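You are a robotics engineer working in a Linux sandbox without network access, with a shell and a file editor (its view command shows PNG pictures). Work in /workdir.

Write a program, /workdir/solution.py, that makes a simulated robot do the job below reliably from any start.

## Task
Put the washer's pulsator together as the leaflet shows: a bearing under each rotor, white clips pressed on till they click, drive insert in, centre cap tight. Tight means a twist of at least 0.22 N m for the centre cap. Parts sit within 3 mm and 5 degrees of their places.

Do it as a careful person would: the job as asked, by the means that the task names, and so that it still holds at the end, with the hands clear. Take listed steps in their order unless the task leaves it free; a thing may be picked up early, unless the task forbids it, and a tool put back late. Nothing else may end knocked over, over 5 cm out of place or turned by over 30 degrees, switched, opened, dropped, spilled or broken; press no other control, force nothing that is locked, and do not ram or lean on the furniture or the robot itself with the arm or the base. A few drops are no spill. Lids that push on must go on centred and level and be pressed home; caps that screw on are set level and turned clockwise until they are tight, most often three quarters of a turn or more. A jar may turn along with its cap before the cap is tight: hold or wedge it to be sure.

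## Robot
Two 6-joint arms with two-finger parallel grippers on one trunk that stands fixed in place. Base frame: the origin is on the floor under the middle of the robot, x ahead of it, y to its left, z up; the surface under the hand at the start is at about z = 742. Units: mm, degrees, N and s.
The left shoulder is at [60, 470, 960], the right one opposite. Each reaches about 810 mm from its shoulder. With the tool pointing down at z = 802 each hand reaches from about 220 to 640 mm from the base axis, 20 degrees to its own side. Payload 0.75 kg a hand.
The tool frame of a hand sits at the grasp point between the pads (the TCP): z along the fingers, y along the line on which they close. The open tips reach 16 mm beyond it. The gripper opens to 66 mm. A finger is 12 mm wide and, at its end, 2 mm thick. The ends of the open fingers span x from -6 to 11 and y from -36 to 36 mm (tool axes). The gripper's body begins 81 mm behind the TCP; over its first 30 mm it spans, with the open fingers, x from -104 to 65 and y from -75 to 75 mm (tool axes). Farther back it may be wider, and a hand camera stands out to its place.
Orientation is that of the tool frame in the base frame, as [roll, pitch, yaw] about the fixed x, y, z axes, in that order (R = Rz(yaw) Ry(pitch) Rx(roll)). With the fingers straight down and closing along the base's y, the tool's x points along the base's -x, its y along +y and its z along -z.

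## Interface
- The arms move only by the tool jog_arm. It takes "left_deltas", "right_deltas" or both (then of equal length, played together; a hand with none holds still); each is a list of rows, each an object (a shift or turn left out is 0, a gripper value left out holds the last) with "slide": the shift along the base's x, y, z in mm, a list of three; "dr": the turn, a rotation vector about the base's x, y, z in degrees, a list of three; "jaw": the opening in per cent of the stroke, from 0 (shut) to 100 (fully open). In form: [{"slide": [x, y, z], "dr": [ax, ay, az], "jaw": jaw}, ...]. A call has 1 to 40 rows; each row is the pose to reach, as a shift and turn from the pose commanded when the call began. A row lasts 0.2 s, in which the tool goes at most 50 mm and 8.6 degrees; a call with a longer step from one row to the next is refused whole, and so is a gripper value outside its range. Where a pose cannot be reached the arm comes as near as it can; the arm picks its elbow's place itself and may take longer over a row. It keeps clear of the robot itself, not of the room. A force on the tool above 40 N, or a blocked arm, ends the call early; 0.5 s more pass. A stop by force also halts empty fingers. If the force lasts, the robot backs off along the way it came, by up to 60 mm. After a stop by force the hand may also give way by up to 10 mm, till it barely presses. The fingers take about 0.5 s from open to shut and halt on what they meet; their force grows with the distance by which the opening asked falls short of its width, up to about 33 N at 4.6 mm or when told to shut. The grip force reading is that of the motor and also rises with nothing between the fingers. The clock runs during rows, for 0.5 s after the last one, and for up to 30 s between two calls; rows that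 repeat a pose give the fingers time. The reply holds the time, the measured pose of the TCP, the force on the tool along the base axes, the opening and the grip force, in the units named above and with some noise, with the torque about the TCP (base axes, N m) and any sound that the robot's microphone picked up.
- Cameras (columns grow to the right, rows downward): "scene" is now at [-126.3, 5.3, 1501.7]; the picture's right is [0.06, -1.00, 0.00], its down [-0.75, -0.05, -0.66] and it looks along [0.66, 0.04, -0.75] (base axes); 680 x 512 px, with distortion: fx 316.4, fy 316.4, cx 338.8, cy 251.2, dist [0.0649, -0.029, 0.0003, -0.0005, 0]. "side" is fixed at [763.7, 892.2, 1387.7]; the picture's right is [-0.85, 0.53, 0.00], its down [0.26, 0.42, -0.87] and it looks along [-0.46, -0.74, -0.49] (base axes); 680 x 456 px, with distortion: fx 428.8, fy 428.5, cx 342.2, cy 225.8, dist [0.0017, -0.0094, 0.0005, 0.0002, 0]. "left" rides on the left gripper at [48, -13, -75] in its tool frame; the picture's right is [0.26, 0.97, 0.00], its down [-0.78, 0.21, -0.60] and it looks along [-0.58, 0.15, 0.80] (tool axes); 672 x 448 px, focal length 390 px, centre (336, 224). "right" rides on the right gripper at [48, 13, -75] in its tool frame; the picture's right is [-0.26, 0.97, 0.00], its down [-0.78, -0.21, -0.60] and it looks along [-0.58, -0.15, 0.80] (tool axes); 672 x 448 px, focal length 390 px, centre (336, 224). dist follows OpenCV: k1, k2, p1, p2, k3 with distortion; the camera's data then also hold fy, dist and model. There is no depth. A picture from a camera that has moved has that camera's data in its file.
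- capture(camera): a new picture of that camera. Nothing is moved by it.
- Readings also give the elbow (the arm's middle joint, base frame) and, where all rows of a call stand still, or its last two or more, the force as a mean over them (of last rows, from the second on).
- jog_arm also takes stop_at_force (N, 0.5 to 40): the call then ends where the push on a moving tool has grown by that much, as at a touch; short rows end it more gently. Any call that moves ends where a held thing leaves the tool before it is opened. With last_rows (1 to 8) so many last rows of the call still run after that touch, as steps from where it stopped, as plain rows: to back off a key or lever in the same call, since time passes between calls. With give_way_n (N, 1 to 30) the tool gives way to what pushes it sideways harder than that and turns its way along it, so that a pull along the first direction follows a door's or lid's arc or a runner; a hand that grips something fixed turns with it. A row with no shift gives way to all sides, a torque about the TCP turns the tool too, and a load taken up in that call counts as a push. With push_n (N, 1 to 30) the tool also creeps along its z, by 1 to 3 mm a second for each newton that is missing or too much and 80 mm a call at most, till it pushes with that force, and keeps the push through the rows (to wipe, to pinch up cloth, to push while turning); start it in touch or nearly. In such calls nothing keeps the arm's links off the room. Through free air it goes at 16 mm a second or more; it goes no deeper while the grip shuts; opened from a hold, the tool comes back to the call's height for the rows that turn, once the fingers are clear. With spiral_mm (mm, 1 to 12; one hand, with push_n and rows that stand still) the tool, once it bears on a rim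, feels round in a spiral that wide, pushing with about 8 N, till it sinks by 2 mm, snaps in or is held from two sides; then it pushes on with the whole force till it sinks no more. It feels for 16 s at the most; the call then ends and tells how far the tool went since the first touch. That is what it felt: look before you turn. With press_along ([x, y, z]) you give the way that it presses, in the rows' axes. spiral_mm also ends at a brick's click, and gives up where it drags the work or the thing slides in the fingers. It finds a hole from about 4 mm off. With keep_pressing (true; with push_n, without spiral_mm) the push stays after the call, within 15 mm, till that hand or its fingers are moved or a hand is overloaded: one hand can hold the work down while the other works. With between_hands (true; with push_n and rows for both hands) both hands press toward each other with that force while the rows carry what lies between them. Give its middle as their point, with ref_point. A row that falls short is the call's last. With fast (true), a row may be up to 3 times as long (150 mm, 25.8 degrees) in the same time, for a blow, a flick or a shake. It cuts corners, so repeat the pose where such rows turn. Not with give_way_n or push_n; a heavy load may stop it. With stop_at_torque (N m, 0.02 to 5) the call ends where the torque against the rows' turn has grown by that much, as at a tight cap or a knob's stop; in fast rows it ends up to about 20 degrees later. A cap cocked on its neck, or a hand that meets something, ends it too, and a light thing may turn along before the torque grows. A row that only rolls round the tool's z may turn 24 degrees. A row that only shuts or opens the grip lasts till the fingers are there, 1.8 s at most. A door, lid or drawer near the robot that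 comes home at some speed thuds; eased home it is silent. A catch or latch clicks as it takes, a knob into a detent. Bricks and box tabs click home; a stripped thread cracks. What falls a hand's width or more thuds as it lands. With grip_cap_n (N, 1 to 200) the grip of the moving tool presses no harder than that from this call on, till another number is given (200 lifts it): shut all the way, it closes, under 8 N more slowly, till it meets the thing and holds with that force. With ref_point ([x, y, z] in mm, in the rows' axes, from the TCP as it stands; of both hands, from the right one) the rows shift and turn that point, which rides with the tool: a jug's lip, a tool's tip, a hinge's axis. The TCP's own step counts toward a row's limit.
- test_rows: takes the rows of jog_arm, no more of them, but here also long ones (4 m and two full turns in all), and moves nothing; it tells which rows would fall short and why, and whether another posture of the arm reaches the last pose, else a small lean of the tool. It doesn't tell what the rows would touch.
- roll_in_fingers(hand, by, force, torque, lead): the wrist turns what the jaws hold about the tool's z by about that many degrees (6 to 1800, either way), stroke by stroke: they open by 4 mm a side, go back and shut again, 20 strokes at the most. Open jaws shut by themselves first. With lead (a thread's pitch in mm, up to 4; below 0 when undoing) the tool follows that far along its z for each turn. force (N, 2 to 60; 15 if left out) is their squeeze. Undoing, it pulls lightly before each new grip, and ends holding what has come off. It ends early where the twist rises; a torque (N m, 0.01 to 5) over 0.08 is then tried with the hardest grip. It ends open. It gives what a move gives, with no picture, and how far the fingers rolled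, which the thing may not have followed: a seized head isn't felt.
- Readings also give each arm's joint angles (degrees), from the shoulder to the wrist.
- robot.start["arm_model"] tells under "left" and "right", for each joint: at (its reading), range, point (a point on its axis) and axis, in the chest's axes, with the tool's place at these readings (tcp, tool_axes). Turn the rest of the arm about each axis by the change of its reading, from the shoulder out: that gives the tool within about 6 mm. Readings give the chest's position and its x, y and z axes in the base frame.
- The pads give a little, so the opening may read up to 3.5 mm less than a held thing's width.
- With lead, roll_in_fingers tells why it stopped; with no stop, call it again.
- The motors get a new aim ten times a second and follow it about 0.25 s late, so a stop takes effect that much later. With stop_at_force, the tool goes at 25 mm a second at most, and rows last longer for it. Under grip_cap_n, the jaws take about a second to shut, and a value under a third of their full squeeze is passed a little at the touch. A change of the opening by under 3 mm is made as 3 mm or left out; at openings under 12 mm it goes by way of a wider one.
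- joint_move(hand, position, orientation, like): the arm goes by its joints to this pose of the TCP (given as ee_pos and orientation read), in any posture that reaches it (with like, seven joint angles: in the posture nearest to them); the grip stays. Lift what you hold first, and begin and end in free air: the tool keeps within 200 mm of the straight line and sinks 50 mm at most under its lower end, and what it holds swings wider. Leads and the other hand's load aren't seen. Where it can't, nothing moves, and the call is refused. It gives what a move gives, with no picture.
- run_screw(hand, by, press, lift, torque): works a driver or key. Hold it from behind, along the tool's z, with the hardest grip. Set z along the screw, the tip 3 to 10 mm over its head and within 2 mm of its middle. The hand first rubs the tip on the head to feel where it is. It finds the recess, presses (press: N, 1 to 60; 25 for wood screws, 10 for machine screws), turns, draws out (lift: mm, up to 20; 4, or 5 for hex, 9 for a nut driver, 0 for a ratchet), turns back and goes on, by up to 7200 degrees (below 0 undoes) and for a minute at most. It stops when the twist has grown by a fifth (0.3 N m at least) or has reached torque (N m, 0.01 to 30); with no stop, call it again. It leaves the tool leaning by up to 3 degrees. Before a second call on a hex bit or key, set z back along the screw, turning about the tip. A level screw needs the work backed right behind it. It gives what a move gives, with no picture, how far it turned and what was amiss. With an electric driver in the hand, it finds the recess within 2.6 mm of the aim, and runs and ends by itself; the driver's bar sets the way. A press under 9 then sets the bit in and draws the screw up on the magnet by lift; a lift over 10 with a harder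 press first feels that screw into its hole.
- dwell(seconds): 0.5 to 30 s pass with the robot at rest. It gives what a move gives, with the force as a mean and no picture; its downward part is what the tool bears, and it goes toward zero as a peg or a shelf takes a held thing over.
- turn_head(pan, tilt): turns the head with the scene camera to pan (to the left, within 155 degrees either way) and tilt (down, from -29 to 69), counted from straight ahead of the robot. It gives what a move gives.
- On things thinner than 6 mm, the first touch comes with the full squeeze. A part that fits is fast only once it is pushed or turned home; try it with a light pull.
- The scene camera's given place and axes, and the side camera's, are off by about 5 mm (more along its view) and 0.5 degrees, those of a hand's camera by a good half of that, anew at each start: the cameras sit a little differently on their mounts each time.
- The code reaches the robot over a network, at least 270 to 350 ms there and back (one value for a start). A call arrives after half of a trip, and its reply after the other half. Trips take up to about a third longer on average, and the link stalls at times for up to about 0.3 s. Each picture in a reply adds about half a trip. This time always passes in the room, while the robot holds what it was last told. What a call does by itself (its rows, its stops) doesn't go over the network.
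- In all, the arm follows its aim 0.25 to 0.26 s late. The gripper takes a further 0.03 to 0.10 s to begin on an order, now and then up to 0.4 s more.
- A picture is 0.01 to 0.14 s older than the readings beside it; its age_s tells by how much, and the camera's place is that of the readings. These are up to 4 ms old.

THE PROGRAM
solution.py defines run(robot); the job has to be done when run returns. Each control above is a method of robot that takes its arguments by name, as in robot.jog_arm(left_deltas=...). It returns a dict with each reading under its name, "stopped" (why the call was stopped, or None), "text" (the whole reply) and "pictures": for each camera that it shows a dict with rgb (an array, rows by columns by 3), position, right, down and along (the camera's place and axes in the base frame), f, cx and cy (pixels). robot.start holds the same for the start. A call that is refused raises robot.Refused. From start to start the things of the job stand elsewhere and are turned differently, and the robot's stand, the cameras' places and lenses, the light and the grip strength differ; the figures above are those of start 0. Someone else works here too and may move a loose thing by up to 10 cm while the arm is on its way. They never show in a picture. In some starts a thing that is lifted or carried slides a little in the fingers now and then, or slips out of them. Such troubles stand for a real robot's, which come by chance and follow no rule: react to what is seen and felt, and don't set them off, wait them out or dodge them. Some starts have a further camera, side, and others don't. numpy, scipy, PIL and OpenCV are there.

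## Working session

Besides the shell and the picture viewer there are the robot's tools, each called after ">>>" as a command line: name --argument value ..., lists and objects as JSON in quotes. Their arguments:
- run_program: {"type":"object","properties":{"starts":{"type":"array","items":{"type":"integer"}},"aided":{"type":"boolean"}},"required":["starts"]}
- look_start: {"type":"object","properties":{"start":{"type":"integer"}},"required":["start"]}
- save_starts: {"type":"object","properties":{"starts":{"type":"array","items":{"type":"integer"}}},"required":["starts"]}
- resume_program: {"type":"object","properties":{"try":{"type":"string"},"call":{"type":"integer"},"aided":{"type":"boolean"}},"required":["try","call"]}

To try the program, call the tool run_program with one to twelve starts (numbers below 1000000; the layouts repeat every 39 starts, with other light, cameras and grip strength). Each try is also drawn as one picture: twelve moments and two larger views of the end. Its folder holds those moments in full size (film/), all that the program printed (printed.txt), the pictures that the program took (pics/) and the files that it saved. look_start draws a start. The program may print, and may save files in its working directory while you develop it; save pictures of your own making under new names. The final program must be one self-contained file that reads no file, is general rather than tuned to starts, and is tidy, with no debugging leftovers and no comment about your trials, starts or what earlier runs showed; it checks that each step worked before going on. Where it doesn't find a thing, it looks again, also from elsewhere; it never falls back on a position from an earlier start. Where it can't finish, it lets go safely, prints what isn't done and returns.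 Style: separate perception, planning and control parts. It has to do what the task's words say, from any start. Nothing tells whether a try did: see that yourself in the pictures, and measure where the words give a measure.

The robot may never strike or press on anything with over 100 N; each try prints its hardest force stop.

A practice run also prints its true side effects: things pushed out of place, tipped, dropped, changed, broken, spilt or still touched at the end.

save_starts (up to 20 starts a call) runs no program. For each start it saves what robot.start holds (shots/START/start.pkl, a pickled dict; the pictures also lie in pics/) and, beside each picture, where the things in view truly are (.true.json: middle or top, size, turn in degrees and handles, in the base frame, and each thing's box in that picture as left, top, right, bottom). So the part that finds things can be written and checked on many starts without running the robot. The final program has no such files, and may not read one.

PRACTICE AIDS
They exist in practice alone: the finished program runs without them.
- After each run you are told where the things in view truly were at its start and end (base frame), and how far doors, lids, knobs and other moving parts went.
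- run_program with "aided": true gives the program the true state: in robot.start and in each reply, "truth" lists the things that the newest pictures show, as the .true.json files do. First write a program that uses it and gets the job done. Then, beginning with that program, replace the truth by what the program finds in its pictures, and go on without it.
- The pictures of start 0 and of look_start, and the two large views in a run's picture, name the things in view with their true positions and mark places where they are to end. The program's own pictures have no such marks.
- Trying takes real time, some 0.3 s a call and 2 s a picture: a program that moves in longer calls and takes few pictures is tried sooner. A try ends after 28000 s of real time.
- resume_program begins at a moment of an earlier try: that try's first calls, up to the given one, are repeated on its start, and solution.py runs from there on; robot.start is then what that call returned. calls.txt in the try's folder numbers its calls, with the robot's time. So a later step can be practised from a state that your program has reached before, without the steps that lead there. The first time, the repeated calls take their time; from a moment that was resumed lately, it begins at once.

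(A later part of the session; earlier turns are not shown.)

```bash
cd /workdir && sed -n 420,780p solution.py
```

```text
    def match(self, view, pose, shifts=((0.0, 0.0),), edges=None):
        """For each shift in the picture, the share of the outline that lies on edges."""
        _, pixels, normals, lengths = self.trace(view, pose)
        if len(pixels) < 6:
            return np.zeros(len(shifts))
        found = sample(view.edges if edges is None else edges, np.asarray(shifts)[:, None] + pixels)
        doubled = np.column_stack([normals[:, 0] ** 2 - normals[:, 1] ** 2, 2 * normals.prod(1)])
        return (found * doubled).sum(2) @ lengths / lengths.sum()

    def slide(self, view, poses, reach, keep_height=False):
        """Each pose moved across the view, by up to reach (mm), to its best match; the best comes first."""
        scale = view.focal[0] / (view.pose.inverse() @ poses[0].p)[2]
        blur = max(1.0, 0.6 * scale)
        edges = cv2.GaussianBlur(view.edges, (0, 0), blur)
        steps = np.arange(-reach * scale, reach * scale + 1, 1.4 * blur)
        shifts = np.dstack(np.meshgrid(steps, steps)).reshape(-1, 2)
        found = []
        for pose in poses:
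            scores = self.match(view, pose, shifts, edges)
            moved = pose.p + view.pose.R[:, :2] @ shifts[scores.argmax()] / scale
            if keep_height:
                moved = view.on_level(view.project(moved), pose.p[2])
            found.append((scores.max(), Pose(moved, pose.R)))
        return [pose for _, pose in sorted(found, key=lambda item: -item[0])]

    def _pulls(self, view, pose, reach):
        """For each piece: how it moves with the pose, how far off the nearest edge lies, and its weight."""
        points, pixels, normals, lengths = self.trace(view, pose)
        if not len(points):
            return np.empty((0, 8))
        steps = np.arange(-reach - 1, reach + 1.1, 0.25)
        tones = sample(view.tones, pixels[:, None] + normals[:, None] * steps[:, None])
        slope = ndimage.gaussian_filter1d(np.linalg.norm(tones[:, 6:] - tones[:, :-6], axis=2) / 1.5, 1.5)
        middle, steps = slope[:, 1:-1], steps[4:-4]
        merit = ((middle > slope[:, :-2]) & (middle >= slope[:, 2:])) * middle ** 2 / (middle ** 2 + 0.035 ** 2)
        best = (merit * (1 - 0.4 * (steps / reach) ** 2)).argmax(1)
        moves = np.column_stack([((view.project(points + 0.1 * e) - pixels) * normals).sum(1) * 10 for e in np.eye(3)])
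        return np.column_stack([moves, np.radians(np.cross(points - pose.p, moves)), steps[best],
                                merit[np.arange(len(best)), best] * np.minimum(lengths / 8, 1)])

    def fit(self, views, pose, expected, spread, axes=np.eye(3), reaches=(7, 5, 3, 2)):
        """Draws a pose onto the edges. spread: how far it may be from the expected one, along and about the axes."""
        frame = np.kron(np.eye(2), axes)
        hold = frame @ np.diag(1 / np.square(spread)) @ frame.T
        for reach in reaches:
            pulls = np.vstack([self._pulls(view, pose, reach) for view in views])
            jac, miss, step = pulls[:, :6], pulls[:, 6], np.zeros(6)
            back = hold @ np.r_[expected.p - pose.p, rotvec(expected.R @ pose.R.T)]
            for slack in (reach, reach / 2, reach / 4):
                weighted = jac.T * pulls[:, 7] / (1 + ((miss - jac @ step) / slack) ** 2)
                step = np.linalg.solve(weighted @ jac + hold, weighted @ miss + back)
            pose = Pose(pose.p + step[:3], rot(step[3:]) @ pose.R)
        return pose


def find_fingertips(views):
    """Where the middle of the open fingertips lies in the camera's frame, from pictures with unlike backgrounds."""
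    pieces = []
    for finger in (1, -1):
        def corner(back, x, y):
            bounds = finger_section(back)
            return np.array([bounds[x], finger * (views[0].opening / 2 + bounds[y]), FINGERTIPS[2] - back]) - FINGERTIPS
        pieces += (straight_edge(corner(0, 0, 2), corner(0, 1, 2), spacing=1.5)
                   + straight_edge(corner(1, 0, 2), corner(36, 0, 2)) + straight_edge(corner(1, 1, 3), corner(27, 1, 3)))
    fingers = Outline(pieces)
    blend = View({**views[0].picture, "rgb": np.mean([view.rgb for view in views], 0)}, Pose())
    expected = views[0].pose.inverse() @ views[0].tool @ Pose(FINGERTIPS)
    rough = fingers.slide(blend, [expected.shifted(Z * depth) for depth in range(-15, 16)], 12.0)[:4]
    fits = [fingers.fit([blend], pose, expected, (5, 5, 5, 0.4, 0.4, 0.4)) for pose in rough]
    return max(fits, key=lambda pose: fingers.match(blend, pose)[0]).p


# ---- Calibration ---------------------------------------------------------------------

class ArmErrors:
    """How an arm differs from its readings: joint offsets, sag, and the camera's seat on its mount."""

    SPREAD = np.array([2, 1.5, 1.5, 3, 3, 3, 0.6, 0.4, 4, 4, 4, 0.3, 0.3, 0.3])

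    def __init__(self, side, mount, values=None):
        self.side, self.given_mount = side, mount
        self.values = np.zeros(len(self.SPREAD)) if values is None else values
        self.mount = Pose(mount.p + self.values[8:11], rot(self.values[11:14]) @ mount.R)

    def offsets(self, q):
        upper, fore = np.sin(np.radians([q[1] + UPPER_ARM_CRANK, q[1] + q[2]]))
        hand = np.sin(np.radians(q[1] + q[2] + q[4] * np.cos(np.radians(q[3]))))
        loads = np.array([0.65 * upper + 0.35 * fore + 0.1 * hand, 0.8 * fore + 0.25 * hand]) - 0.7
        return self.values[:6] + np.r_[0, self.values[6:8] * loads, 0, 0, 0]

    def tool(self, q):
        """Where the tool truly is at these readings."""
        return forward(self.side, q + self.offsets(q))

    def readings(self, tool):
        """The readings at which the tool truly has this pose."""
        q = inverse(self.side, tool)
        return q - self.offsets(q - self.values[:6])


class Calibration:
    """Estimates the disc's pose and both arms' errors from hand-camera sightings of the disc."""

    def __init__(self, mounts):
        self.errors = {side: ArmErrors(side, mounts[side]) for side in SIDES}
        self.sightings = []
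        self.fingertips = {}
        self.rough_disc = self.disc = None

    def start_at(self, rough_disc):
        self.rough_disc = self.disc = rough_disc
        self.sightings = []

    def _unpack(self, x):
        disc = Pose(self.rough_disc.p + x[:3], rot(Z * x[3]) @ self.rough_disc.R)
        return disc, {side: ArmErrors(side, self.errors[side].given_mount, values)
                      for side, values in zip(SIDES, np.split(x[4:], 2))}

    def _misfit(self, x):
        disc, errors = self._unpack(x)
        terms = [x / np.r_[25, 25, 15, 4, ArmErrors.SPREAD, ArmErrors.SPREAD]]
        for side, q, camera in self.sightings:
            seen = errors[side].tool(q) @ errors[side].mount @ camera.inverse()
            terms += [(seen.p - disc.p) / 0.6, rotvec(seen.R @ disc.R.T) / 0.12]
        terms += [(errors[side].mount @ seen - FINGERTIPS) / 0.12 for side, seen in self.fingertips.items()]
        return np.concatenate(terms)

    def solve(self):
        yaw = rotvec(self.disc.R @ self.rough_disc.R.T)[2]
        x = np.concatenate([self.disc.p - self.rough_disc.p, [yaw]] + [self.errors[side].values for side in SIDES])
        self.disc, self.errors = self._unpack(least_squares(self._misfit, x, loss="soft_l1", f_scale=3, max_nfev=15).x)


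# ---- The parts -----------------------------------------------------------------------

@dataclass(frozen=True, eq=False)
class Kind:
    """A kind of part. Its frame lies in its middle, with z up as it is fitted."""

    name: str
    radius: float
    height: float
    grip_width: float
    grip_level: float       # where along z the fingertips take it
    press_opening: float    # at which the fingertips bear on its top
    tilts: tuple            # at which it may come to rest
    outline: Outline
    two_way: bool = False   # both ends are alike
    six_sided: bool = False

    @cached_property
    def hull(self):
        """Points on its rims."""
        return np.vstack([circle(self.radius, -self.height / 2, 24), circle(self.radius, -3.0, 24),
                          circle(self.grip_width / 2, self.height / 2, 24)])

    def rest_height(self, tilt):
        """Height of its middle over the ground that it lies on."""
        return -(self.hull @ rot(Y * tilt).T)[:, 2].min() - 1.5 * (self.six_sided and tilt == 90)


INSERT = Kind("drive insert", 11.0, 28.0, 19.0, 7.0, 11.0, (0, 60, 90), Outline(
    turned_edges([(9.6, -14), (11, -12.4), (11, 12.4), (9.6, 14)], (0, 1, 2, 3), sides=6)
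    + hole_edge(5.1, 14, Z) + hole_edge(5.1, -14, -Z)), two_way=True, six_sided=True)
CAP = Kind("centre cap", 27.0, 31.0, 54.0, 0.0, 20.0, (0, 14, 28, 90, 180), Outline(
    turned_edges([(27, -15.5), (27, 11.2), (26.1, 14.5)], (0, 1, 2)) + hole_edge(22.5, -15.5, -Z)))
BEARING = Kind("bearing", 13.0, 8.0, 26.0, -1.0, 15.5, (0, 20), Outline(
    turned_edges([(12.2, -4), (13, -3.2), (13, 3.2), (12.2, 4)], (0, 3)) + hole_edge(6.3, 4, Z) + hole_edge(5.5, 3.2, Z)
    + hole_edge(6.3, -4, -Z) + hole_edge(5.5, -3.2, -Z)), two_way=True)
ROTOR = Kind("rotor", 28.0, 22.0, 22.0, 3.0, 13.0, (0, 20, 128, 180), Outline(
    turned_edges([(28, -11), (28, -8.8)], ()) + turned_edges([(11, -3), (11, 10.5)], (1,))[36:]
    + hole_edge(5.55, 10.5, Z) + hole_edge(5.7, -11, -Z)))
CLIP_HOLE = hole_edge(3.75, -6.5, -Z)
CLIP = Kind("clip", 10.0, 13.0, 20.0, -1.5, 5.0, (0, 45, 90, 135, 180), Outline(
    turned_edges([(10, -6.5), (10, 5.5), (9.75, 6.4)], (0, 2)) + CLIP_HOLE))
KINDS = (INSERT, CAP, BEARING, ROTOR, CLIP)
UPSIDE_DOWN = Pose(R=rot(Y * 180))


@dataclass(eq=False)
class Part:
    kind: Kind
    pose: Pose
    match: float = 1.0


@dataclass(frozen=True, eq=False)
class Seat:
    """A part's place on the disc. Its levels are those of the part's foot."""

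    name: str
    kind: Kind
    place: np.ndarray
    mouth: float        # where it has to be centred
    entered: float      # below this it has found its way in
    resting: float      # how far it goes in by itself
    home: float

    def pose(self, level):
        return Pose(self.place + Z * (level + self.kind.height / 2))


SEATS = [Seat("drive insert", INSERT, np.zeros(3), HUB_TOP, 8.0, -0.5, -0.5),
         Seat("centre cap", CAP, np.zeros(3), HUB_TOP, 10.2, 8.0, 1.0),
         *(Seat(f"{name} {kind.name}", kind, peg, *levels)
           for kind, *levels in ((BEARING, PEG_SHOULDER, 32.5, 29.0, -0.5), (ROTOR, PEG_SHOULDER, 24.0, 7.5, 8.0),
                                 (CLIP, PEG_TOP, 33.3, 31.0, 30.0))
           for name, peg in zip(("far", "left", "right"), PEGS))]


# ---- Loose parts ---------------------------------------------------------------------

TONES = {       # least and greatest lightness, warmth and greenness, as in View.tones
    INSERT: ((3.6, -0.15, -0.08), (6, 0.25, 0.1)), CLIP: ((4.9, -0.15, -0.08), (6, 0.16, 0.1)),
    CAP: ((3.6, -1.5, -0.3), (6, -0.2, 0.14)), ROTOR: ((3.6, -1.5, 0.05), (6, -0.06, 0.7)),
    BEARING: ((3.6, -0.05, -0.05), (6, 0.9, 0.3))}
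LARGE, SMALL = (CAP, ROTOR), (INSERT, BEARING, CLIP)


def find_lumps(view, disc):
    """Points on bench, board and disc where a part may lie, each with the kinds that it may be of.

    Large parts show as patches of a cool colour, small ones as spots where edges run in all directions.
    """
    scale = view.focal[0] / (view.pose.p[2] - disc.p[2] + 15)

    def blurred(image, size):
        return cv2.GaussianBlur(image.astype(np.float32), (0, 0), size * scale)

    cool = view.tones[..., 1] < -0.22
    edges = View({**view.picture, "rgb": cv2.medianBlur(view.rgb, int(7 * scale) | 1)}, view.pose).edges
    edges = edges * (blurred(cool, 3) < 0.1)[..., None]
    local, lumps = view.at(disc.inverse() @ view.pose), []
    for kinds, response, least in ((LARGE, blurred(cool, 14) - blurred(cool, 35), 0.25),
                                   (SMALL, blurred(np.linalg.norm(edges, axis=2), 8)
                                    - np.linalg.norm(blurred(edges, 8), axis=2), 0.08)):
        peaks = (response == ndimage.maximum_filter(response, int(20 * scale))) & (response > least)
        for pixel in np.argwhere(peaks)[:, ::-1]:
            point = local.on_level(pixel, 8.0)
            if ground_level(point) < 0:
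                point = local.on_level(pixel, BOARD_TOP + 4)
            if -250 < point[0] < 250 and abs(point[1]) < 600 and view.shows(disc @ point):
                lumps.append((disc @ point, kinds))
    return lumps


def resting_poses(kind, view, point, disc):
    """Ways in which a part may lie where a view shows a point."""
    local = disc.inverse() @ point
    levels = set(ground_level(local + circle(22, 0, 8)))
    if kind is BEARING and np.linalg.norm((BOARD_PINS - local)[:, :2], axis=1).min() < 18:
        levels = {BOARD_TOP + 4}
    for level, tilt in product(levels, kind.tilts):
        if tilt % 90 and level > min(levels):
            continue
        middle = view.on_level(view.project(point), disc.p[2] + level + kind.rest_height(tilt))
        turn = 180 if kind.two_way and tilt == 90 else 360 if tilt % 180 else 60 if kind.six_sided else 1
        for yaw in range(0, turn, 15 if turn < 360 else 30 if tilt == 90 else 45):
            yield Pose(middle, rot(Z * yaw) @ rot(Y * tilt)).spun(30 * kind.six_sided)


def lies_level(pose):
    return abs(wrap(angle_between(pose.axis, Z), 90)) < 2


def clip_right_way_round(view, pose):
    """A clip's pose, turned over if need be: its outline is the same either way, but only its foot has a hole."""
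    facing = pose.axis @ unit(view.pose.p - pose.p)
    foot_shown = pose if facing < 0 else pose @ UPSIDE_DOWN
    if abs(facing) < 0.4 or not view.shows(foot_shown @ (-Z * CLIP.height / 2)):
        return pose
    hole = Outline(CLIP_HOLE).match(view, foot_shown, list(product((-1.5, 0, 1.5), repeat=2))).max()
    return foot_shown if hole > 0.35 else foot_shown @ UPSIDE_DOWN


def refit(kind, view, pose):
    """The part that matches a view best, near a resting pose."""
    tilt, height = (0.05, 1.5) if lies_level(pose) else (12, 3)
    turn = 15 if kind.six_sided or abs(pose.axis[2]) < 0.999 else 0.05
    scale = view.focal[0] / norm(pose.p - view.pose.p)
    reaches = np.maximum(2, np.array([0.24, 0.2, 0.14, 0.08, 0]) * min(kind.radius, 18) * scale)
    pose = kind.outline.fit([view], pose, pose, (20, 20, height, tilt, tilt, turn), reaches=reaches)
    if kind is CLIP:
        pose = clip_right_way_round(view, pose)
    return Part(kind, pose, float(kind.outline.match(view, pose)[0]))


def plausible(part, view, disc):
    """Whether a part is mostly in view, has its kind's colour, and rests on the ground clear of hub and ribs."""
    kind, local = part.kind, disc.inverse() @ part.pose
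    inner = part.pose @ (0.65 * kind.hull)
    if view.shows(part.pose @ kind.hull).mean() < 0.75 or not view.shows(inner).any():
        return False
    tones = np.median(sample(view.tones, view.project(inner[view.shows(inner)])[None])[0], 0)
    hull, doubt = local @ kind.hull, 3 + 0.03 * abs(local.p[1])
    sunk = (ground_level(hull, -3 - doubt) - hull[:, 2]).max()
    foot = hull[hull[:, 2] < hull[:, 2].min() + 2].mean(0)
    afloat = foot[2] - ground_level(foot, doubt) - 4 * (kind is BEARING)
    tilt = angle_between(local.axis, Z)
    return ((tones > TONES[kind][0]).all() and (tones < TONES[kind][1]).all() and max(sunk, afloat) < 7
            and np.abs(np.array(kind.tilts) - tilt).min() < 25
            and np.linalg.norm((RIBS - local.p)[:, :2], axis=1).min() > 5 and norm(local.p[:2]) > 25)


def recognise(view, point, disc, kinds, reach=14.0):
    """The part that explains the most edges near a point; or None."""
    def merit(part):
        length = part.kind.outline.trace(view, part.pose)[3].sum() * norm(part.pose.p - view.pose.p)
        return (part.match + 0.05 * lies_level(part.pose) - 0.35) * length ** 0.8

    parts = []
    for kind in kinds:
        poses = kind.outline.slide(view, list(resting_poses(kind, view, point, disc)), reach, keep_height=True)
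        poses = [pose for pose in poses if lies_level(pose)][:4] + [pose for pose in poses if not lies_level(pose)][:3]
        parts += [refit(kind, view, pose) for pose in poses]
    return max((part for part in parts if part.match > 0.5 and plausible(part, view, disc)), key=merit, default=None)


def find_again(part, view, reach):
    """A part as a new view shows it, lying the same way within reach (mm) of its known place; or None."""
    slid = part.kind.outline.slide(view, [part.pose], reach, keep_height=True)[0]
    found = max((refit(part.kind, view, pose) for pose in (part.pose, slid)), key=lambda fit: fit.match)
    return found if found.match > 0.5 and found.pose.axis @ part.pose.axis > 0 else None


def find_in_fingers(kind, view, held):
    """A part's pose in the tool's frame, after it may have slid or swung from the pose in which it was held."""
    expected, outline = view.tool @ held, kind.outline
    kept = outline.fit([view], expected, expected, (1.5, 1.5, 0.15, 0.1, 0.1, 2), expected.R)
    swung = [expected.turned(rot(view.tool.R[:, 1] * angle), view.tool @ FINGERTIPS).spun(spin)
             for angle in range(-40, 41, 10) for spin in (range(-20, 31, 10) if kind.six_sided else [0])]
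    moved = max((outline.fit([view], pose, pose, (3, 1.5, 3, 1, 5, 1), view.tool.R)
                 for pose in [kept] + outline.slide(view, swung, 7.0)[:3]), key=lambda pose: outline.match(view, pose)[0])
    pose = moved if outline.match(view, moved)[0] > outline.match(view, kept)[0] + 0.08 else kept
    return view.tool.inverse() @ pose


def find_on_seat(seat, view, disc):
    """The level at which a slanted view shows a part on its seat, straight or cocked; or None."""
    outline = seat.kind.outline.above(1.0 if seat.kind is INSERT else -np.inf)
    for cocks, play in (([Z * 0], 0.1), (circle(12, 0, 8), 1.0)):
        poses = [disc @ seat.pose(level) @ Pose(R=rot(cock))
                 for level in np.arange(seat.home - 3 + 4 * play, seat.mouth + 9, 0.25 + play / 2) for cock in cocks]
        rough = max(poses, key=lambda pose: outline.match(view, pose)[0])
        pose = outline.fit([view], rough, rough, (play, play, 3, 4 * play, 4 * play, 1))
        level, match = (disc.inverse() @ pose.p)[2] - seat.kind.height / 2, outline.match(view, pose)[0]
        if match > 0.45 + 0.1 * play:
            return level
    return None


# ======================================================================================
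# Planning
# ======================================================================================

HAND_CORNERS = np.array([(x, y * mirror, z) for mirror in (1, -1) for x, y, z in (
    (65, 35, -78), (30, 75, -81), (-35, 75, -81), (-104, 35, -103), (-104, 35, -145), (65, 35, -125),
    (35, 75, -125), (-35, 75, -125), (35, 35, -230), (-35, 35, -230))], float)
HAND_FACES = np.unique(ConvexHull(HAND_CORNERS).equations.round(4), axis=0)
TIP_CORNERS = np.array([(x, y, 0.0) for x in (-1, 1) for y in (-1, 1)])
```

```bash
cd /workdir && sed -n 780,1160p solution.py
```

```text
TIP_CORNERS = np.array([(x, y, 0.0) for x in (-1, 1) for y in (-1, 1)])
PLATE_FRONT, PLATE_TOP = 182.0, 835.0     # of the plate that carries the arms
TRAVEL_LEVEL = 80.0
EASY_REACH, PULL_LENGTH = 704.0, 38.0


def straight_path(start, goal, step):
    shift, turn = start.gap_to(goal)
    count = int(max(shift / step, turn / min(7.0, step)) - 0.01) + 1
    return [start.toward(goal, (i + 1) / count) for i in range(count)]


def stand_off(tool, distance=40.0):
    return tool.shifted(-tool.axis * distance)


def fixed_obstacles():
    """Points of the disc's frame on disc, pegs, ribs, board's edge, and on what stands at the back of the bench."""
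    depth, width = BOARD_HALF
    edge = ([(x, y, BOARD_TOP) for x in (-depth, depth) for y in np.arange(-width, width, 5)]
            + [(x, y, BOARD_TOP) for y in (-width, width) for x in np.arange(-depth, depth, 5)])
    leaflet = [(238 + 0.4 * up, y, BENCH_TOP + up) for up in range(0, 281, 28) for y in range(-240, 241, 40)]
    laundry = [(x, y, BENCH_TOP + 65) for x in (240, 280, 320) for y in range(-600, 601, 40) if abs(y) > 250]
    return np.vstack([circle(DISC_RADIUS, 0.0, 160), circle(21, HUB_TOP, 24), RIBS, edge, leaflet, laundry]
                     + [peg + circle(4, z, 4) for peg in PEGS for z in (15, PEG_SHOULDER, PEG_TOP)]
                     + [pin + circle(4, 12, 4) for pin in BOARD_PINS])


class Room:
    """What a hand has to keep clear of."""

    FIXED = fixed_obstacles()
    ROBOT = np.vstack([[(x, y, PLATE_TOP) for x in (130, PLATE_FRONT) for y in range(-600, 601, 30)]]
                      + [SHOULDER[side] + circle(85, -60.0, 16) for side in SIDES])

    def __init__(self, disc, parts):
        self.disc, self.to_disc, self.parts = disc, disc.inverse(), parts
        self.points = np.vstack([disc @ self.FIXED, self.ROBOT] + [part.pose @ part.kind.hull for part in parts])

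    def clearance(self, tool, opening):
        """Free space around the fingers and around the rest of the hand."""
        points = tool.inverse() @ self.points[((self.points - tool.p) ** 2).sum(1) < 250 ** 2]
        near = points[points[:, 2] > -81]
        near[:, 1] = np.abs(near[:, 1])
        fingers = outside_finger(near, 1, opening).max(1).min(initial=50)
        body = (points @ HAND_FACES[:, :3].T + HAND_FACES[:, 3]).max(1).min(initial=50)
        corners = self.to_disc @ (tool @ HAND_CORNERS)
        tips = self.to_disc @ (tool @ (FINGERTIPS + TIP_CORNERS * (5, opening / 2 + 2, 0)))
        return (min(fingers, 2 * (tips[:, 2] - ground_level(tips)).min()),
                min(body, (corners[:, 2] - ground_level(corners, 8.0)).min()))

    def in_sight(self, eye, points):
        """Which points are hidden from an eye by neither the robot's own plate nor the disc."""
        def passing(height):
            return points + (eye - points) * (height - points[..., 2:]) / (eye - points)[..., 2:]

        past_disc = np.linalg.norm(passing(self.disc.p[2]) - self.disc.p, axis=-1) > DISC_RADIUS + 8
        return (passing(PLATE_TOP)[..., 0] > PLATE_FRONT + 12) & (past_disc | (points[..., 2] > self.disc.p[2] - 3))

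    def hides_fingertips(self, tool):
        """Whether something stands between a hand's camera and its fingertips."""
        sight = tool @ np.linspace((48, 0, -75), (18, 0, -14), 10)
        return np.linalg.norm(self.points - sight[:, None], axis=2).min() < 12

    def crowding(self, tool, opening):
        """Cost of a pose for its nearness to things."""
        fingers, body = self.clearance(tool, opening)
        if fingers < 1.5 or body < 6:
            return np.inf
        return max(0, 6 - fingers) ** 2 / 10 + max(0, 20 - body) ** 2 / 150


def strain(side, tool, pressing=False):
    """Cost of a pose for its nearness to the ends of the arm's reach and of its joints."""
    reach = stretch(side, tool)
    if reach > 590:
        return np.inf
    q = inverse(side, tool)
    spare = np.array([((64 if pressing else 67.5) - q[1]) / 8, (168 - q[2]) / 25, (120 - abs(q[3])) / 50,
                      (q[4] - 16) / 20, (119 - q[4]) / 10, (166 - abs(q[5])) / 5, (590 - reach) / 35])
    return np.inf if spare.min() < 0 else float((np.maximum(1 - spare, 0) ** 2).sum())


def grazing(tool):
    """Cost of a pose for how flatly the hand's camera looks at the fingertips."""
    return (max(0, angle_between(tool.R @ (-0.44, 0, 0.9), -Z) - 55) / 10) ** 2


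@dataclass(frozen=True)
class Grip:
    """A way to hold a part: the fingers lean from its axis, and come from its top or from below."""

    side: str
    kind: Kind
    lean: int
    from_below: bool = False
    on_corners: bool = False

    @property
    def width(self):
        wide = self.on_corners or (self.from_below and not self.kind.six_sided)
        return 2 * self.kind.radius if wide else self.kind.grip_width

    @property
    def cost(self):
        return ((self.lean + 12) / 35) ** 2 + 2 * self.on_corners

    @cached_property
    def tool(self):
        """The tool's pose in the part's frame."""
        axes = hand_axes(30 * self.on_corners, self.lean)
        level = max(self.kind.grip_level, 1.2 + 5 * abs(axes[2, 0]) - self.kind.height / 2)
        tool = Pose(Z * level - axes @ FINGERTIPS, axes)
        return UPSIDE_DOWN @ tool if self.from_below else tool


@dataclass
class Stance:
    """A part's pose, and the spin about its axis from which a grip takes it there."""

    cost: float
    pose: Pose = None
    spin: float = 0.0


LEANS = range(-90, 91, 5)
NOWHERE = Stance(np.inf)
REGRIP_COST = 6.0


def cheapest(options, default=None):
    return min(options, key=lambda option: option.cost, default=default)


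def stances(room, kind, poses, spare):
    """For each grip that can hold a part at one of these poses, with the fingers that much wider, the best stance."""
    best = {}
    grips = [Grip(side, kind, lean, from_below, on_corners) for side, lean, from_below, on_corners
             in product(SIDES, LEANS, (False, True), {False, kind.six_sided})]
    for pose, grip in product(poses, grips):
        tilt = angle_between(pose.axis, -Z if grip.from_below else Z)
        if abs(tilt - abs(grip.lean)) > 60:
            continue
        for spin in range(0, 360, 60 if kind.six_sided else 30 if tilt > 80 else 15):
            tool = pose.spun(spin) @ grip.tool
            cost = strain(grip.side, tool) if tool.axis[2] < -0.5 else np.inf
            if cost < np.inf:
                cost += 12 * tool.R[2, 1] ** 2 + strain(grip.side, tool.shifted(Z * 50)) / 4 + grazing(tool)
            if cost < best.get(grip, NOWHERE).cost:
                cost += room.crowding(tool, min(STROKE, grip.width + spare))
                if cost < np.inf and tool.axis[2] > -0.9:
                    cost += room.crowding(stand_off(tool), STROKE) + 20 * room.hides_fingertips(tool)
                best[grip] = cheapest([best.get(grip, NOWHERE), Stance(cost, pose, spin)])
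    return {grip: stance for grip, stance in best.items() if stance.cost < np.inf}


def free_spots(room, kind, tilt):
    """Poses on the board, well away from other things, in which a part can be set down at that tilt."""
    others = [(room.disc.p, DISC_RADIUS - 15)] + [(pin, 12.0) for pin in room.disc @ BOARD_PINS]
    others += [(part.pose.p, part.kind.radius + 5) for part in room.parts]
    front = kind.radius + (30 if tilt else 10) - BOARD_HALF[0]
    spots = [room.disc @ np.array([x, y * mirror, BOARD_TOP + kind.rest_height(tilt)]) for mirror in (1, -1) for x, y in (
        (front, 95), (front, 135), (-70, 168), (front, 280), (-50, 265), (-50, 350), (30, 175), (30, 290))]
    return [Pose(spot, rot(Z * yaw) @ rot(Y * tilt)) for spot in spots for yaw in range(0, 360, 30 if tilt else 360)
            if all(norm((spot - middle)[:2]) > kind.radius + radius + 20 for middle, radius in others)]


@dataclass
class Transfer:
    """One pick and place; cost counts those that have to follow it as well."""

    cost: float
    part: Part
    grip: Grip
    start: Stance
    end: Stance
    final: bool


def plan_transfer(room, part, goal, regrips):
    """The first transfer of the best way to a goal with up to that many regrips, by either arm; or None.

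    Between two transfers the part rests on the board: upright, or on its side if it has to be turned over.
    """
    kind = part.kind
    finals = stances(room, kind, [goal, goal @ UPSIDE_DOWN] if kind.two_way else [goal], 9)
    ends = dict(finals)
    if regrips:
        spots = free_spots(room, kind, 0)
        if part.pose.axis[2] < 0.5:
            spots += free_spots(room, kind, 90)
        rests = [stances(room, kind, [spot], 14) for spot in spots]
        for _ in range(regrips):
            onward = [min((stance.cost + grip.cost + ends.get(grip, NOWHERE).cost for grip, stance in rest.items()),
                          default=np.inf) for rest in rests]
            for rest, more in zip(rests, onward):
                for grip, stance in rest.items():
                    ends[grip] = cheapest([ends.get(grip, NOWHERE), replace(stance, cost=stance.cost + REGRIP_COST + more)])
    best = cheapest(Transfer(start.cost + grip.cost + ends[grip].cost, part, grip, start, ends[grip],
                             ends[grip] is finals.get(grip))
                    for grip, start in stances(room, kind, [part.pose], 12).items() if grip in ends)
    if best and best.cost < np.inf:
        return best
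    return plan_putting_by(room, part) if regrips and finals else None


def plan_putting_by(room, part):
    """The transfer of a part to any free spot on the board; or None."""
    starts = stances(room, part.kind, [part.pose], 12)
    for grip in sorted(starts, key=lambda grip: grip.cost + starts[grip].cost):
        spot = plan_set_down(room, grip.side, part.kind, grip.tool.inverse())
        if spot.cost < 8:
            return Transfer(3 * REGRIP_COST + starts[grip].cost + spot.cost, part, grip, starts[grip], spot, False)
    return None


def plan_set_down(room, side, kind, held):
    """A stance on the board for a part that is held in any way, as near as may be to one in which it rests."""
    best, rests = NOWHERE, [tilt for tilt in kind.tilts + (180,) if tilt % 90 == 0]
    for spot, facing, lean in product(free_spots(room, kind, 0), range(0, 360, 45), range(-55, 56, 5)):
        axes = hand_axes(facing, lean) @ held.R
        tilt = angle_between(axes[:, 2], Z)
        pose = Pose(spot.p + Z * (kind.rest_height(tilt) - kind.height / 2), axes)
        cost = min(abs(tilt - rest) for rest in rests) / 5 + tilt / 90 + ((room.to_disc @ spot.p)[0] < -100)
        if cost < best.cost:
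            cost += strain(side, pose @ held.inverse())
        if cost < best.cost:
            cost += room.crowding(pose @ held.inverse(), min(STROKE, 2 * kind.radius + 12))
            best = cheapest([best, Stance(cost, pose)])
    return best


def hard_to_reach(room):
    """The far peg if it is hard to reach, or else a part that no hand could take late in the job; or None."""
    far = room.disc @ PEGS[0]
    if min(norm((far - shoulder)[:2]) for shoulder in SHOULDER.values()) > EASY_REACH:
        return far
    fitted = [Part(seat.kind, room.disc @ seat.pose(seat.home)) for seat in SEATS]
    for part in room.parts:
        others = Room(room.disc, fitted + [other for other in room.parts if other is not part])
        if cheapest(stances(others, part.kind, [part.pose], 12).values(), NOWHERE).cost > 15:
            return part.pose.p
    return None


def in_boards_way(room, shift):
    """The parts on the bench that the board would come near to if it slid by a shift."""
    def beyond_edge(point):
        return (np.abs(room.to_disc @ point)[:2] - BOARD_HALF).max()

    return [part for part in room.parts if (room.to_disc @ part.pose @ part.kind.hull)[:, 2].min() < BOARD_TOP - 5
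            and beyond_edge(part.pose.p - shift) < min(beyond_edge(part.pose.p) + 5, part.kind.radius + 15)]


def plan_pull(room, point):
    """The arm, its grip on a near peg, and the small shift of the work from a point toward that arm; or None."""
    side = min(SIDES, key=lambda side: norm(SHOULDER[side] - point))
    shift = unit((SHOULDER[side] - point) * (1, 1, 0)) * PULL_LENGTH
    peg = room.disc @ (PEGS[1 + SIDES.index(side)] + Z * 12)
    best = (np.inf, None)
    for facing, lean in product(range(0, 360, 10), range(-40, 21, 5)):
        axes = hand_axes(facing, lean)
        tool = Pose(peg - axes @ FINGERTIPS, axes)
        cost = (wrap(angle_between(axes[:, 1], shift), 180) / 35) ** 2 + (lean / 25) ** 2 + strain(side, tool)
        if cost < best[0]:
            cost += strain(side, tool.shifted(Z * 40)) / 4 + room.crowding(tool, 30)
            best = min(best, (cost, (side, tool, shift)), key=lambda option: option[0])
    return best[1]


def plan_press(room, kind, top, bottom):
    """The arm, and its tool's pose relative to the point it bears on, to press a part's top down between two points."""
    best = (np.inf, None)
    for side, facing, lean in product(SIDES, range(0, 360, 15), range(-48, 49, 8)):
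        axes = hand_axes(facing, lean)
        tool = Pose(-axes @ (FINGERTIPS + X * 4.2 * np.sign(lean)), axes)
        cost = (lean / 25) ** 2 + (lean > 0) / 2 + sum(strain(side, tool.shifted(end), True) for end in (top, bottom))
        if cost < best[0]:
            cost += strain(side, tool.shifted(top + Z * 40)) / 4 + room.crowding(tool.shifted(bottom), kind.press_opening + 8)
            best = min(best, (cost, (side, tool)), key=lambda option: option[0])
    return best[1]


def plan_strokes(room, cap):
    """The grip, and the spins from first to last, of the longest clockwise stroke on the cap; or None."""
    best = (0.0, None)
    for side, lean in product(SIDES, range(-45, 50, 5)):
        grip, stroke, last_roll = Grip(side, CAP, lean), [], 0.0
        for spin in range(720, 0, -5):
            tool = cap.spun(spin) @ grip.tool
            cost = strain(side, tool) + strain(side, tool.shifted(Z * 40)) / 4
            roll = inverse(side, tool)[5]
            free = cost < 1.2 and abs(roll - last_roll) < 30 and cost + room.crowding(tool, STROKE) < 2.5
            stroke, last_roll = stroke[-36:] + [spin] if free else [], roll
            merit = min(len(stroke), 25) + len(stroke) / 3 - abs(lean + 5) / 6
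            if len(stroke) > 4 and merit > best[0]:
                best = (merit, (grip, stroke))
    return best[1]


def plan_view(room, side, near, point, distance, axis, slant, unlike):
    """The cost and the pose of the tool to see a point along a line that is slanted from an axis.

    near is a set of joint angles to stay close to, unlike a list of lines of sight to stay away from.
    """
    mirror = 1 if side == "right" else -1
    eye, along = np.array([48, 13 * mirror, -75]), unit([-0.48, -0.14 * mirror, 0.86])
    best = (np.inf, None)
    for facing, lean, farther in product(range(0, 360, 15), range(-75, 41, 10), (0, 60, 140)):
        axes = hand_axes(facing, lean)
        tool, sight = Pose(point - axes @ (eye + along * (distance + farther)), axes), axes @ along
        cost = (((abs(wrap(angle_between(sight, axis), 180)) - slant) / 15) ** 2 + farther / 40
                + (max(0, angle_between(sight, -Z) - 45) / 8) ** 2 + 6 * any(sight @ other > 0.9 for other in unlike))
        if cost < best[0] and (tool @ FINGERTIPS)[2] > max(room.disc.p[2] + 20, point[2] + 30):
            cost += strain(side, tool) / 2 + 20 * (not room.in_sight(tool @ eye, point))
            if cost < best[0]:
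                cost += norm(inverse(side, tool) - near) / 250
                if cost < best[0] and min(room.clearance(tool, STROKE)) > 20:
                    best = (cost, tool)
    return best


def places_to_search(disc):
    """A grid of points just over bench, board and disc."""
    grid = np.array(list(product(range(-205, 246, 30), range(-495, 571, 30), [0.0])))
    places = disc @ (grid + np.outer(ground_level(grid) + 8, Z))
    return places[places[:, 0] > PLATE_FRONT]


def next_place(places, hint):
    """The place that has the most others around it, with a leaning toward a hint."""
    company = cKDTree(places).query_ball_point(places, 110, return_length=True)
    return places[np.argmax(np.log(company) - np.linalg.norm(places - hint, axis=1) / 150)]


def calibration_poses(side, disc, mount):
    """Tool poses, as unlike as may be, from which the hand's camera sees the disc."""
    outward = heading(disc.p - SHOULDER[side])
    for facing, lean, distance in ((-150, -15, 330), (-150, -30, 220), (-70, 0, 230), (0, 15, 260), (70, 0, 230),
                                   (150, -60, 420), (150, -30, 200)):
        axes = hand_axes(outward + facing, lean)
        tool = Pose(disc.p - axes @ (mount @ (Z * distance)), axes)
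        tool = tool.shifted(Z * max(0, disc.p[2] + 90 - tool.p[2]))
        while stretch(side, tool) > 580:
            tool = tool.shifted(rot(Z * outward) @ X * -5)
        yield tool


def parking_pose(side):
    return Pose(SHOULDER[side] * (1, 1.12, 1) + (190, 0, 10), hand_axes(0, 0))


def plan_travel(room, side, start, goal):
    """Poses, one a row, that lead up from the start, across by the joints and down to the goal."""
    def raised(pose, more=0.0):
        pose = pose.shifted(Z * max(0, room.disc.p[2] + TRAVEL_LEVEL + more - (pose @ FINGERTIPS)[2]))
        wrist = pose.p - pose.axis * HAND - SHOULDER[side]
        return pose.shifted(-unit(wrist) * max(0, norm(wrist) - 594))

    high_start, high_goal = raised(start), raised(goal)
    first, last = inverse(side, high_start), inverse(side, high_goal)
    best = (-np.inf, None)
    for tuck in (0, 50, 100, 160):
        across = [high_start]
        for share in np.linspace(0, 1, int(np.abs(last - first).sum()) + 2):
            pose = forward(side, first + share * (last - first))
            bulge = tuck * np.sin(np.pi * share)
            pose = raised(pose.shifted(-rot(Z * heading(pose.p - SHOULDER[side]))[:, 0] * bulge), bulge / 2)
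            shift, turn = across[-1].gap_to(pose)
            if shift > 28 or turn > 6.8:
                across.append(pose)
        free = min((min(room.clearance(pose, STROKE)) for pose in across[1:]), default=50)
        if free > best[0] + 2:
            best = (free, across[1:])
        if free > 28:
            break
    return straight_path(start, high_start, 20) + best[1] + [high_goal] * 2 + straight_path(high_goal, goal, 15)


# ======================================================================================
# Control
```

```bash
cd /workdir && sed -n 1160,1500p solution.py
```

```text
# Control
# ======================================================================================

class Trouble(Exception):
    """A step did not work."""


class DiscLost(Trouble):
    """The disc does not show where it should."""


class DeadEnd(Trouble):
    """Trying again would not help."""


class Link:
    """The line to the robot; keeps its newest readings, and notes when a clip is heard to snap."""

    def __init__(self, robot):
        self.robot = robot
        self.readings = robot.start
        self.snapped = False

    def call(self, name, **arguments):
        try:
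            reply = getattr(self.robot, name)(**arguments)
        except self.robot.Refused as refusal:
            raise Trouble(f"{name} was refused: {refusal}") from refusal
        if "left_ee_pos" in reply:
            self.readings = reply
        self.snapped |= any(line.startswith("heard") and "snap" in line for line in reply["text"].splitlines())
        return reply

    def view(self, camera):
        return View(self.call("capture", camera=camera)["pictures"][camera])

    def read_pose(self, side):
        roll, pitch, yaw = self.readings[f"{side}_orientation"]
        return Pose(self.readings[f"{side}_ee_pos"], rot(Z * yaw) @ rot(Y * pitch) @ rot(X * roll))


def joint_friction(side, q):
    """How far each joint sags from its command, and how far friction holds it back when it moves."""
    tool, jac = forward(side, q, with_jacobian=True)
    upper, fore = np.sin(np.radians([q[1] + UPPER_ARM_CRANK, q[1] + q[2]]))
    load = upper + 0.83 * fore + 0.18 * (rot(-Z * q[0]) @ tool.axis)[0]
    sag = np.array([0, load, 0.27 * fore, -0.6 * jac[2, 3] / HAND, 0.07 - 0.33 * jac[2, 4] / HAND, 0])
    return sag, np.array([0.13, 0.46 + 0.48 * abs(load), 0.35, 0.12, 0.16, 0.12])


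class Arm:
    """Moves one arm through true (calibrated) tool poses, leading its joints by their sag and friction."""

    STIFFNESS = np.array([50.0, 265.0, 250.0, 80.0, 130.0, 10.4]) * 1000    # N mm per radian
    ROW_SHIFT, ROW_TURN, ROWS = 48.0, 8.3, 40

    def __init__(self, link, side, calibration):
        self.link, self.side, self.calibration = link, side, calibration
        self.q = self._joints_at(link.read_pose(side))
        self._start_afresh()

    errors = property(lambda self: self.calibration.errors[self.side])
    pose = property(lambda self: self.errors.tool(self.q))
    target = property(lambda self: self.errors.tool(self.planned))
    opening = property(lambda self: self.link.readings[f"{self.side}_finger_gap"])
    force = property(lambda self: np.array(self.link.readings.get(f"{self.side}_mean force")
                                           or self.link.readings[f"{self.side}_force"]))
    torque = property(lambda self: np.array(self.link.readings[f"{self.side}_torque"]))

    def _start_afresh(self):
        """Guesses the command from the readings; the next free move corrects the guess in full."""
        self.planned = self.turning_point = self.q
        self.way = np.zeros(6)
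        self.aim = self._aim_for(self.q)
        self.trim_gain = 1.0

    def _joints_at(self, read):
        """The joint readings, sharpened by the finer reading of the tool's pose."""
        q = np.delete(np.array(self.link.readings[f"{self.side}_joint angles"], float), 2)
        q *= (-1, 1, 1, -1, 1, -1) if self.side == "left" else 1
        tool, jac = forward(self.side, q, with_jacobian=True)
        jac[:3] = np.radians(jac[:3])
        miss = np.r_[read.p - tool.p, rotvec(read.R @ tool.R.T)]
        return q + np.linalg.solve(jac.T @ jac + np.eye(6), jac.T @ miss)

    def look(self):
        """A picture from the hand's camera, with the camera's calibrated pose."""
        view = self.link.view(self.side)
        self.q = self._joints_at(view.pose @ self.errors.given_mount.inverse())
        return View(view.picture, self.pose @ self.errors.mount, self.pose, self.opening)

    def _send(self, aims, opening=None, **options):
        """Plays commanded poses."""
        steps, last = [], self.aim
        for aim in aims:
            shift, turn = last.gap_to(aim)
            count = int(max(shift / self.ROW_SHIFT, turn / self.ROW_TURN)) + 1
            steps += [last.toward(aim, (i + 1) / count) for i in range(count)]
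            last = aim
        jaw = {} if opening is None else {"jaw": float(np.clip(100 * opening / STROKE, 0, 100))}
        for first in range(0, len(steps), self.ROWS):
            batch = steps[first:first + self.ROWS]
            rows = [{"slide": (step.p - self.aim.p).tolist(), "dr": rotvec(step.R @ self.aim.R.T).tolist(), **jaw}
                    for step in batch]
            stopped = self.link.call("jog_arm", **{f"{self.side}_deltas": rows}, **options)["stopped"]
            self.aim, self.q = batch[-1], self._joints_at(self.link.read_pose(self.side))
            if stopped:
                self._start_afresh()
                raise Trouble(f"the {self.side} arm stopped: {stopped}")

    def _aim_for(self, q, push=np.zeros(3)):
        """The command that brings the joints to q against their friction and, there, exerts a push (N)."""
        sag, friction = joint_friction(self.side, q)
        tool, jac = forward(self.side, q + self.errors.offsets(q), with_jacobian=True)
        wind = np.degrees(jac.T @ np.r_[push, np.cross(tool.R @ FINGERTIPS, push)] / self.STIFFNESS)
        return forward(self.side, q - sag + self.way * friction + wind)

    def follow(self, poses, opening=None, trim=True, rest=2, push=np.zeros(3), **options):
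        """Passes through the poses, one a row.

        trim says that nothing holds the tool up at the end: what it misses there is the command's own error,
        and later moves make up for it.
        """
        aims = []
        for pose in poses:
            q = self.errors.readings(pose)
            travel, way = q - self.turning_point, self.way
            self.way = np.where(np.abs(travel) > 0.2 * joint_friction(self.side, q)[1], np.sign(travel), way)
            self.turning_point = np.where(travel * self.way > 0, q, self.turning_point)
            if (way != self.way)[1:3].any() and not aims:
                aims.append(self._aim_for(self.planned, push))
            aims.append(self._aim_for(q, push))
            self.planned = q
        self._send(aims + aims[-1:] * rest, opening, **options)
        if trim:
            self.aim = Pose(self.aim.p + self.trim_gain * (self.pose.p - self.target.p),
                            rot(self.trim_gain ** 2 * rotvec(self.pose.R @ self.target.R.T)) @ self.aim.R)
            self.trim_gain = max(0.4, 0.6 * self.trim_gain)

    def line(self, goal, step=20.0, **options):
        """Moves straight to a pose."""
        self.follow(straight_path(self.target, goal, step), **options)

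    def creep(self, goal, step=3.0, give=4.0):
        """Moves straight to a pose, a short step a call; returns False if the tool is held up on the way."""
        way = unit(goal.p - self.target.p)
        for pose in straight_path(self.target, goal, step):
            self.follow([pose], trim=False)
            if (pose.p - self.pose.p) @ way > give:
                return False
        return True

    def miss(self, point):
        """How far a point of the tool's frame is from where it was sent."""
        return self.pose @ point - self.target @ point

    def make_up_for(self, miss):
        self.aim = self.aim.shifted(0.7 * miss)

    def come_down(self, goal, point, tolerance):
        """Lowers the tool to a pose, anew till a point of the tool's frame arrives that close to its line."""
        for attempt in range(6):
            self.line(goal.shifted(Z * 15), step=8, trim=False)
            self.creep(goal)
            miss = self.miss(point) * (1, 1, attempt < 2)
            if norm(miss[:2]) < tolerance and abs(miss[2]) < 2:
                break
            if attempt < 5:
                self.make_up_for(miss)

    def relax(self):
        """Takes all strain off the arm where it stands."""
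        self.planned = self.turning_point = self.q
        self.way = np.zeros(6)
        self._send([self._aim_for(self.q)] * 2)

    def press(self, pose, push, rows=3):
        """Builds up a push (N) at a pose where the tool is held up, with the joints ready to follow it."""
        self.planned = self.turning_point = self.errors.readings(pose)
        self.way = np.tanh((self.errors.readings(pose.shifted(unit(push))) - self.planned) / 0.015)
        aim = self._aim_for(self.planned, push)
        self._send([self.aim.toward(aim, (i + 1) / rows) for i in range(rows)] + [aim] * 2)

    def set_opening(self, opening, rest=1, **options):
        self._send([self.aim] * (1 + rest), opening, **options)


class Workplace:
    """What the robot knows of the bench, and the looks by which it learns it."""

    USUAL_HEIGHT = 780.0

    def __init__(self, robot):
        self.link = Link(robot)
        self.calibration = Calibration({side: self.link.read_pose(side).inverse() @ View(robot.start["pictures"][side]).pose
                                        for side in SIDES})
        self.arms = {side: Arm(self.link, side, self.calibration) for side in SIDES}
        self.parked = set()
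        self.loose = []
        self.fitted = {}

    disc = property(lambda self: self.calibration.disc)

    def room(self, without=None):
        if self.disc is None:
            return Room(Pose([1500, 0, self.USUAL_HEIGHT + 70]), [])
        return Room(self.disc, [part for part in self.loose + list(self.fitted.values()) if part is not without])

    def park(self, but=None):
        for side, arm in self.arms.items():
            if arm is not but and side not in self.parked:
                arm.follow(plan_travel(self.room(), side, arm.target, parking_pose(side)))
                self.parked.add(side)

    def travel(self, arm, goal, **options):
        """Takes an arm to a pose, with the other one out of its way."""
        self.park(but=arm)
        self.parked.discard(arm.side)
        arm.follow(plan_travel(self.room(), arm.side, arm.target, goal), rest=3, **options)

    def find_disc(self):
        """Finds the disc from the head, turning it if need be, and calibrates both arms on it."""
        for pan, tilt in ((0, 48), (30, 48), (-30, 48), (0, 62), (0, 35)):
            self.park()
            self.link.call("turn_head", pan=pan, tilt=tilt)
            rough = spot_disc(self.link.view("scene"), self.USUAL_HEIGHT)
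            if rough is not None:
                self.calibration.start_at(rough)
                if all(self._calibrate(arm) for arm in self.arms.values()):
                    self.loose = []
                    self.fitted = {seat: Part(seat.kind, self.disc @ seat.pose(seat.home)) for seat in self.fitted}
                    return
        raise Trouble("the pulsator disc was not found")

    def _calibrate(self, arm):
        views, seen = [], 0
        for tool in calibration_poses(arm.side, self.disc, arm.errors.mount):
            self.travel(arm, tool, opening=STROKE)
            views.append(arm.look())
            camera = camera_over_disc(views[-1], self.disc, 60 if seen < 2 else 30)
            if camera is not None:
                self.calibration.sightings.append((arm.side, arm.q, camera))
                self.calibration.solve()
                seen += 1
        self.calibration.fingertips[arm.side] = find_fingertips(views)
        self.calibration.solve()
        return seen >= 2

    def sight_disc(self, view):
        """The disc's pose as a hand's view shows it, free of that arm's errors; or None. Notes if it has drifted."""
        camera = camera_over_disc(view, self.disc, 15)
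        if camera is None:
            return None
        seen = view.pose @ camera.inverse()
        drift = (seen.p - self.disc.p) * (1, 1, 0)
        if norm(drift) > 3.5:
            self.calibration.disc = self.disc.shifted(drift)
            for part in self.fitted.values():
                part.pose = part.pose.shifted(drift)
        return seen

    def look_at(self, point, distance, axis=Z, slant=0.0, unlike=()):
        """A view of a point from the hand that can best take it, or None; see plan_view."""
        room, best = self.room(), (np.inf, None, None)
        for side, arm in self.arms.items():
            cost, tool = plan_view(room, side, arm.q, point, distance, axis, slant, unlike)
            best = min(best, (cost + 0.6 * (side in self.parked), tool, arm), key=lambda option: option[0])
        _, tool, arm = best
        if arm is None:
            return None
        self.travel(arm, tool, opening=STROKE)
        return arm.look()

    def missing(self, kind):
        return sum(seat.kind is kind for seat in SEATS) > sum(part.kind is kind for part in self.room().parts)

    def search(self, kinds, hint):
        """Looks over the bench, from a hint outward and twice if need be, till no part of these kinds is missing."""
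        for slant in (0.0, 25.0):
            places = places_to_search(self.disc)
            while len(places) > 12 and any(self.missing(kind) for kind in kinds):
                place = next_place(places, hint)
                view = self.look_at(place, 290, slant=slant)
                done = np.linalg.norm(places - place, axis=1) < 50
                if view is not None:
                    done |= (view.shows(places[:, None] + circle(22, 0, 6)).all(1) & self.room().in_sight(view.pose.p, places)
                             & (np.linalg.norm(places - view.pose.p, axis=1) < 450))
                    self._note_new_parts(view)
                places = places[~done]

    def _note_new_parts(self, view):
        def is_new(point):
            return all(norm((point - part.pose.p)[:2]) > part.kind.radius + 4 for part in self.room().parts)

        for point, kinds in find_lumps(view, self.disc):
            if is_new(point) and any(self.missing(kind) for kind in kinds):
                suspect = recognise(view, point, self.disc, kinds)
                if suspect and is_new(suspect.pose.p):
                    part = self.inspect(suspect.pose.p, kinds)
                    if part and is_new(part.pose.p) and self.missing(part.kind):
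                        self.loose.append(part)

    def inspect(self, point, kinds):
        """The part near a point, seen from close by; or None. Unless it plainly stands, two views have to agree."""
        axis, sights, seen = Z, [], []
        while len(sights) < (5 if seen else 2):
            view = self.look_at(point, 150, axis, 27 + 18 * (1 - abs(axis[2])), sights)
            if view is None:
                break
            sights.append(unit(point - view.pose.p))
            part = recognise(view, point, self.disc, kinds)
            if part:
                point, axis = part.pose.p, part.pose.axis
                agreed = any(other.kind is part.kind and norm(other.pose.p - point) < 10
                             and abs(other.pose.axis @ axis) > 0.94 and other.match + part.match > 1.15 for other in seen)
                end_shown = part.kind.two_way or abs(axis @ sights[-1]) > 0.45
                if (agreed and end_shown) or (abs(axis[2]) > 0.999 and part.match > 0.7):
                    return part
                seen.append(part)
        return None

    def examine(self, seat):
        """Looks whether a seat has its part; returns the part's level, or None."""
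        point, sights = (self.disc @ seat.pose((seat.home + seat.mouth) / 2)).p, []
        self.fitted[seat] = Part(seat.kind, self.disc @ seat.pose(seat.mouth))
        disc_seen = False
        while len(sights) < 3:
            view = self.look_at(point, 170, slant=42, unlike=sights)
            if view is None:
                break
            sights.append(unit(point - view.pose.p))
            disc = self.sight_disc(view)
            if disc is not None:
                disc_seen, level = True, find_on_seat(seat, view, disc)
                if level is not None:
                    self.fitted[seat].pose = self.disc @ seat.pose(level)
                    return level
        del self.fitted[seat]
        if not disc_seen:
            raise DiscLost("the disc is no longer where it was")
        return None
```

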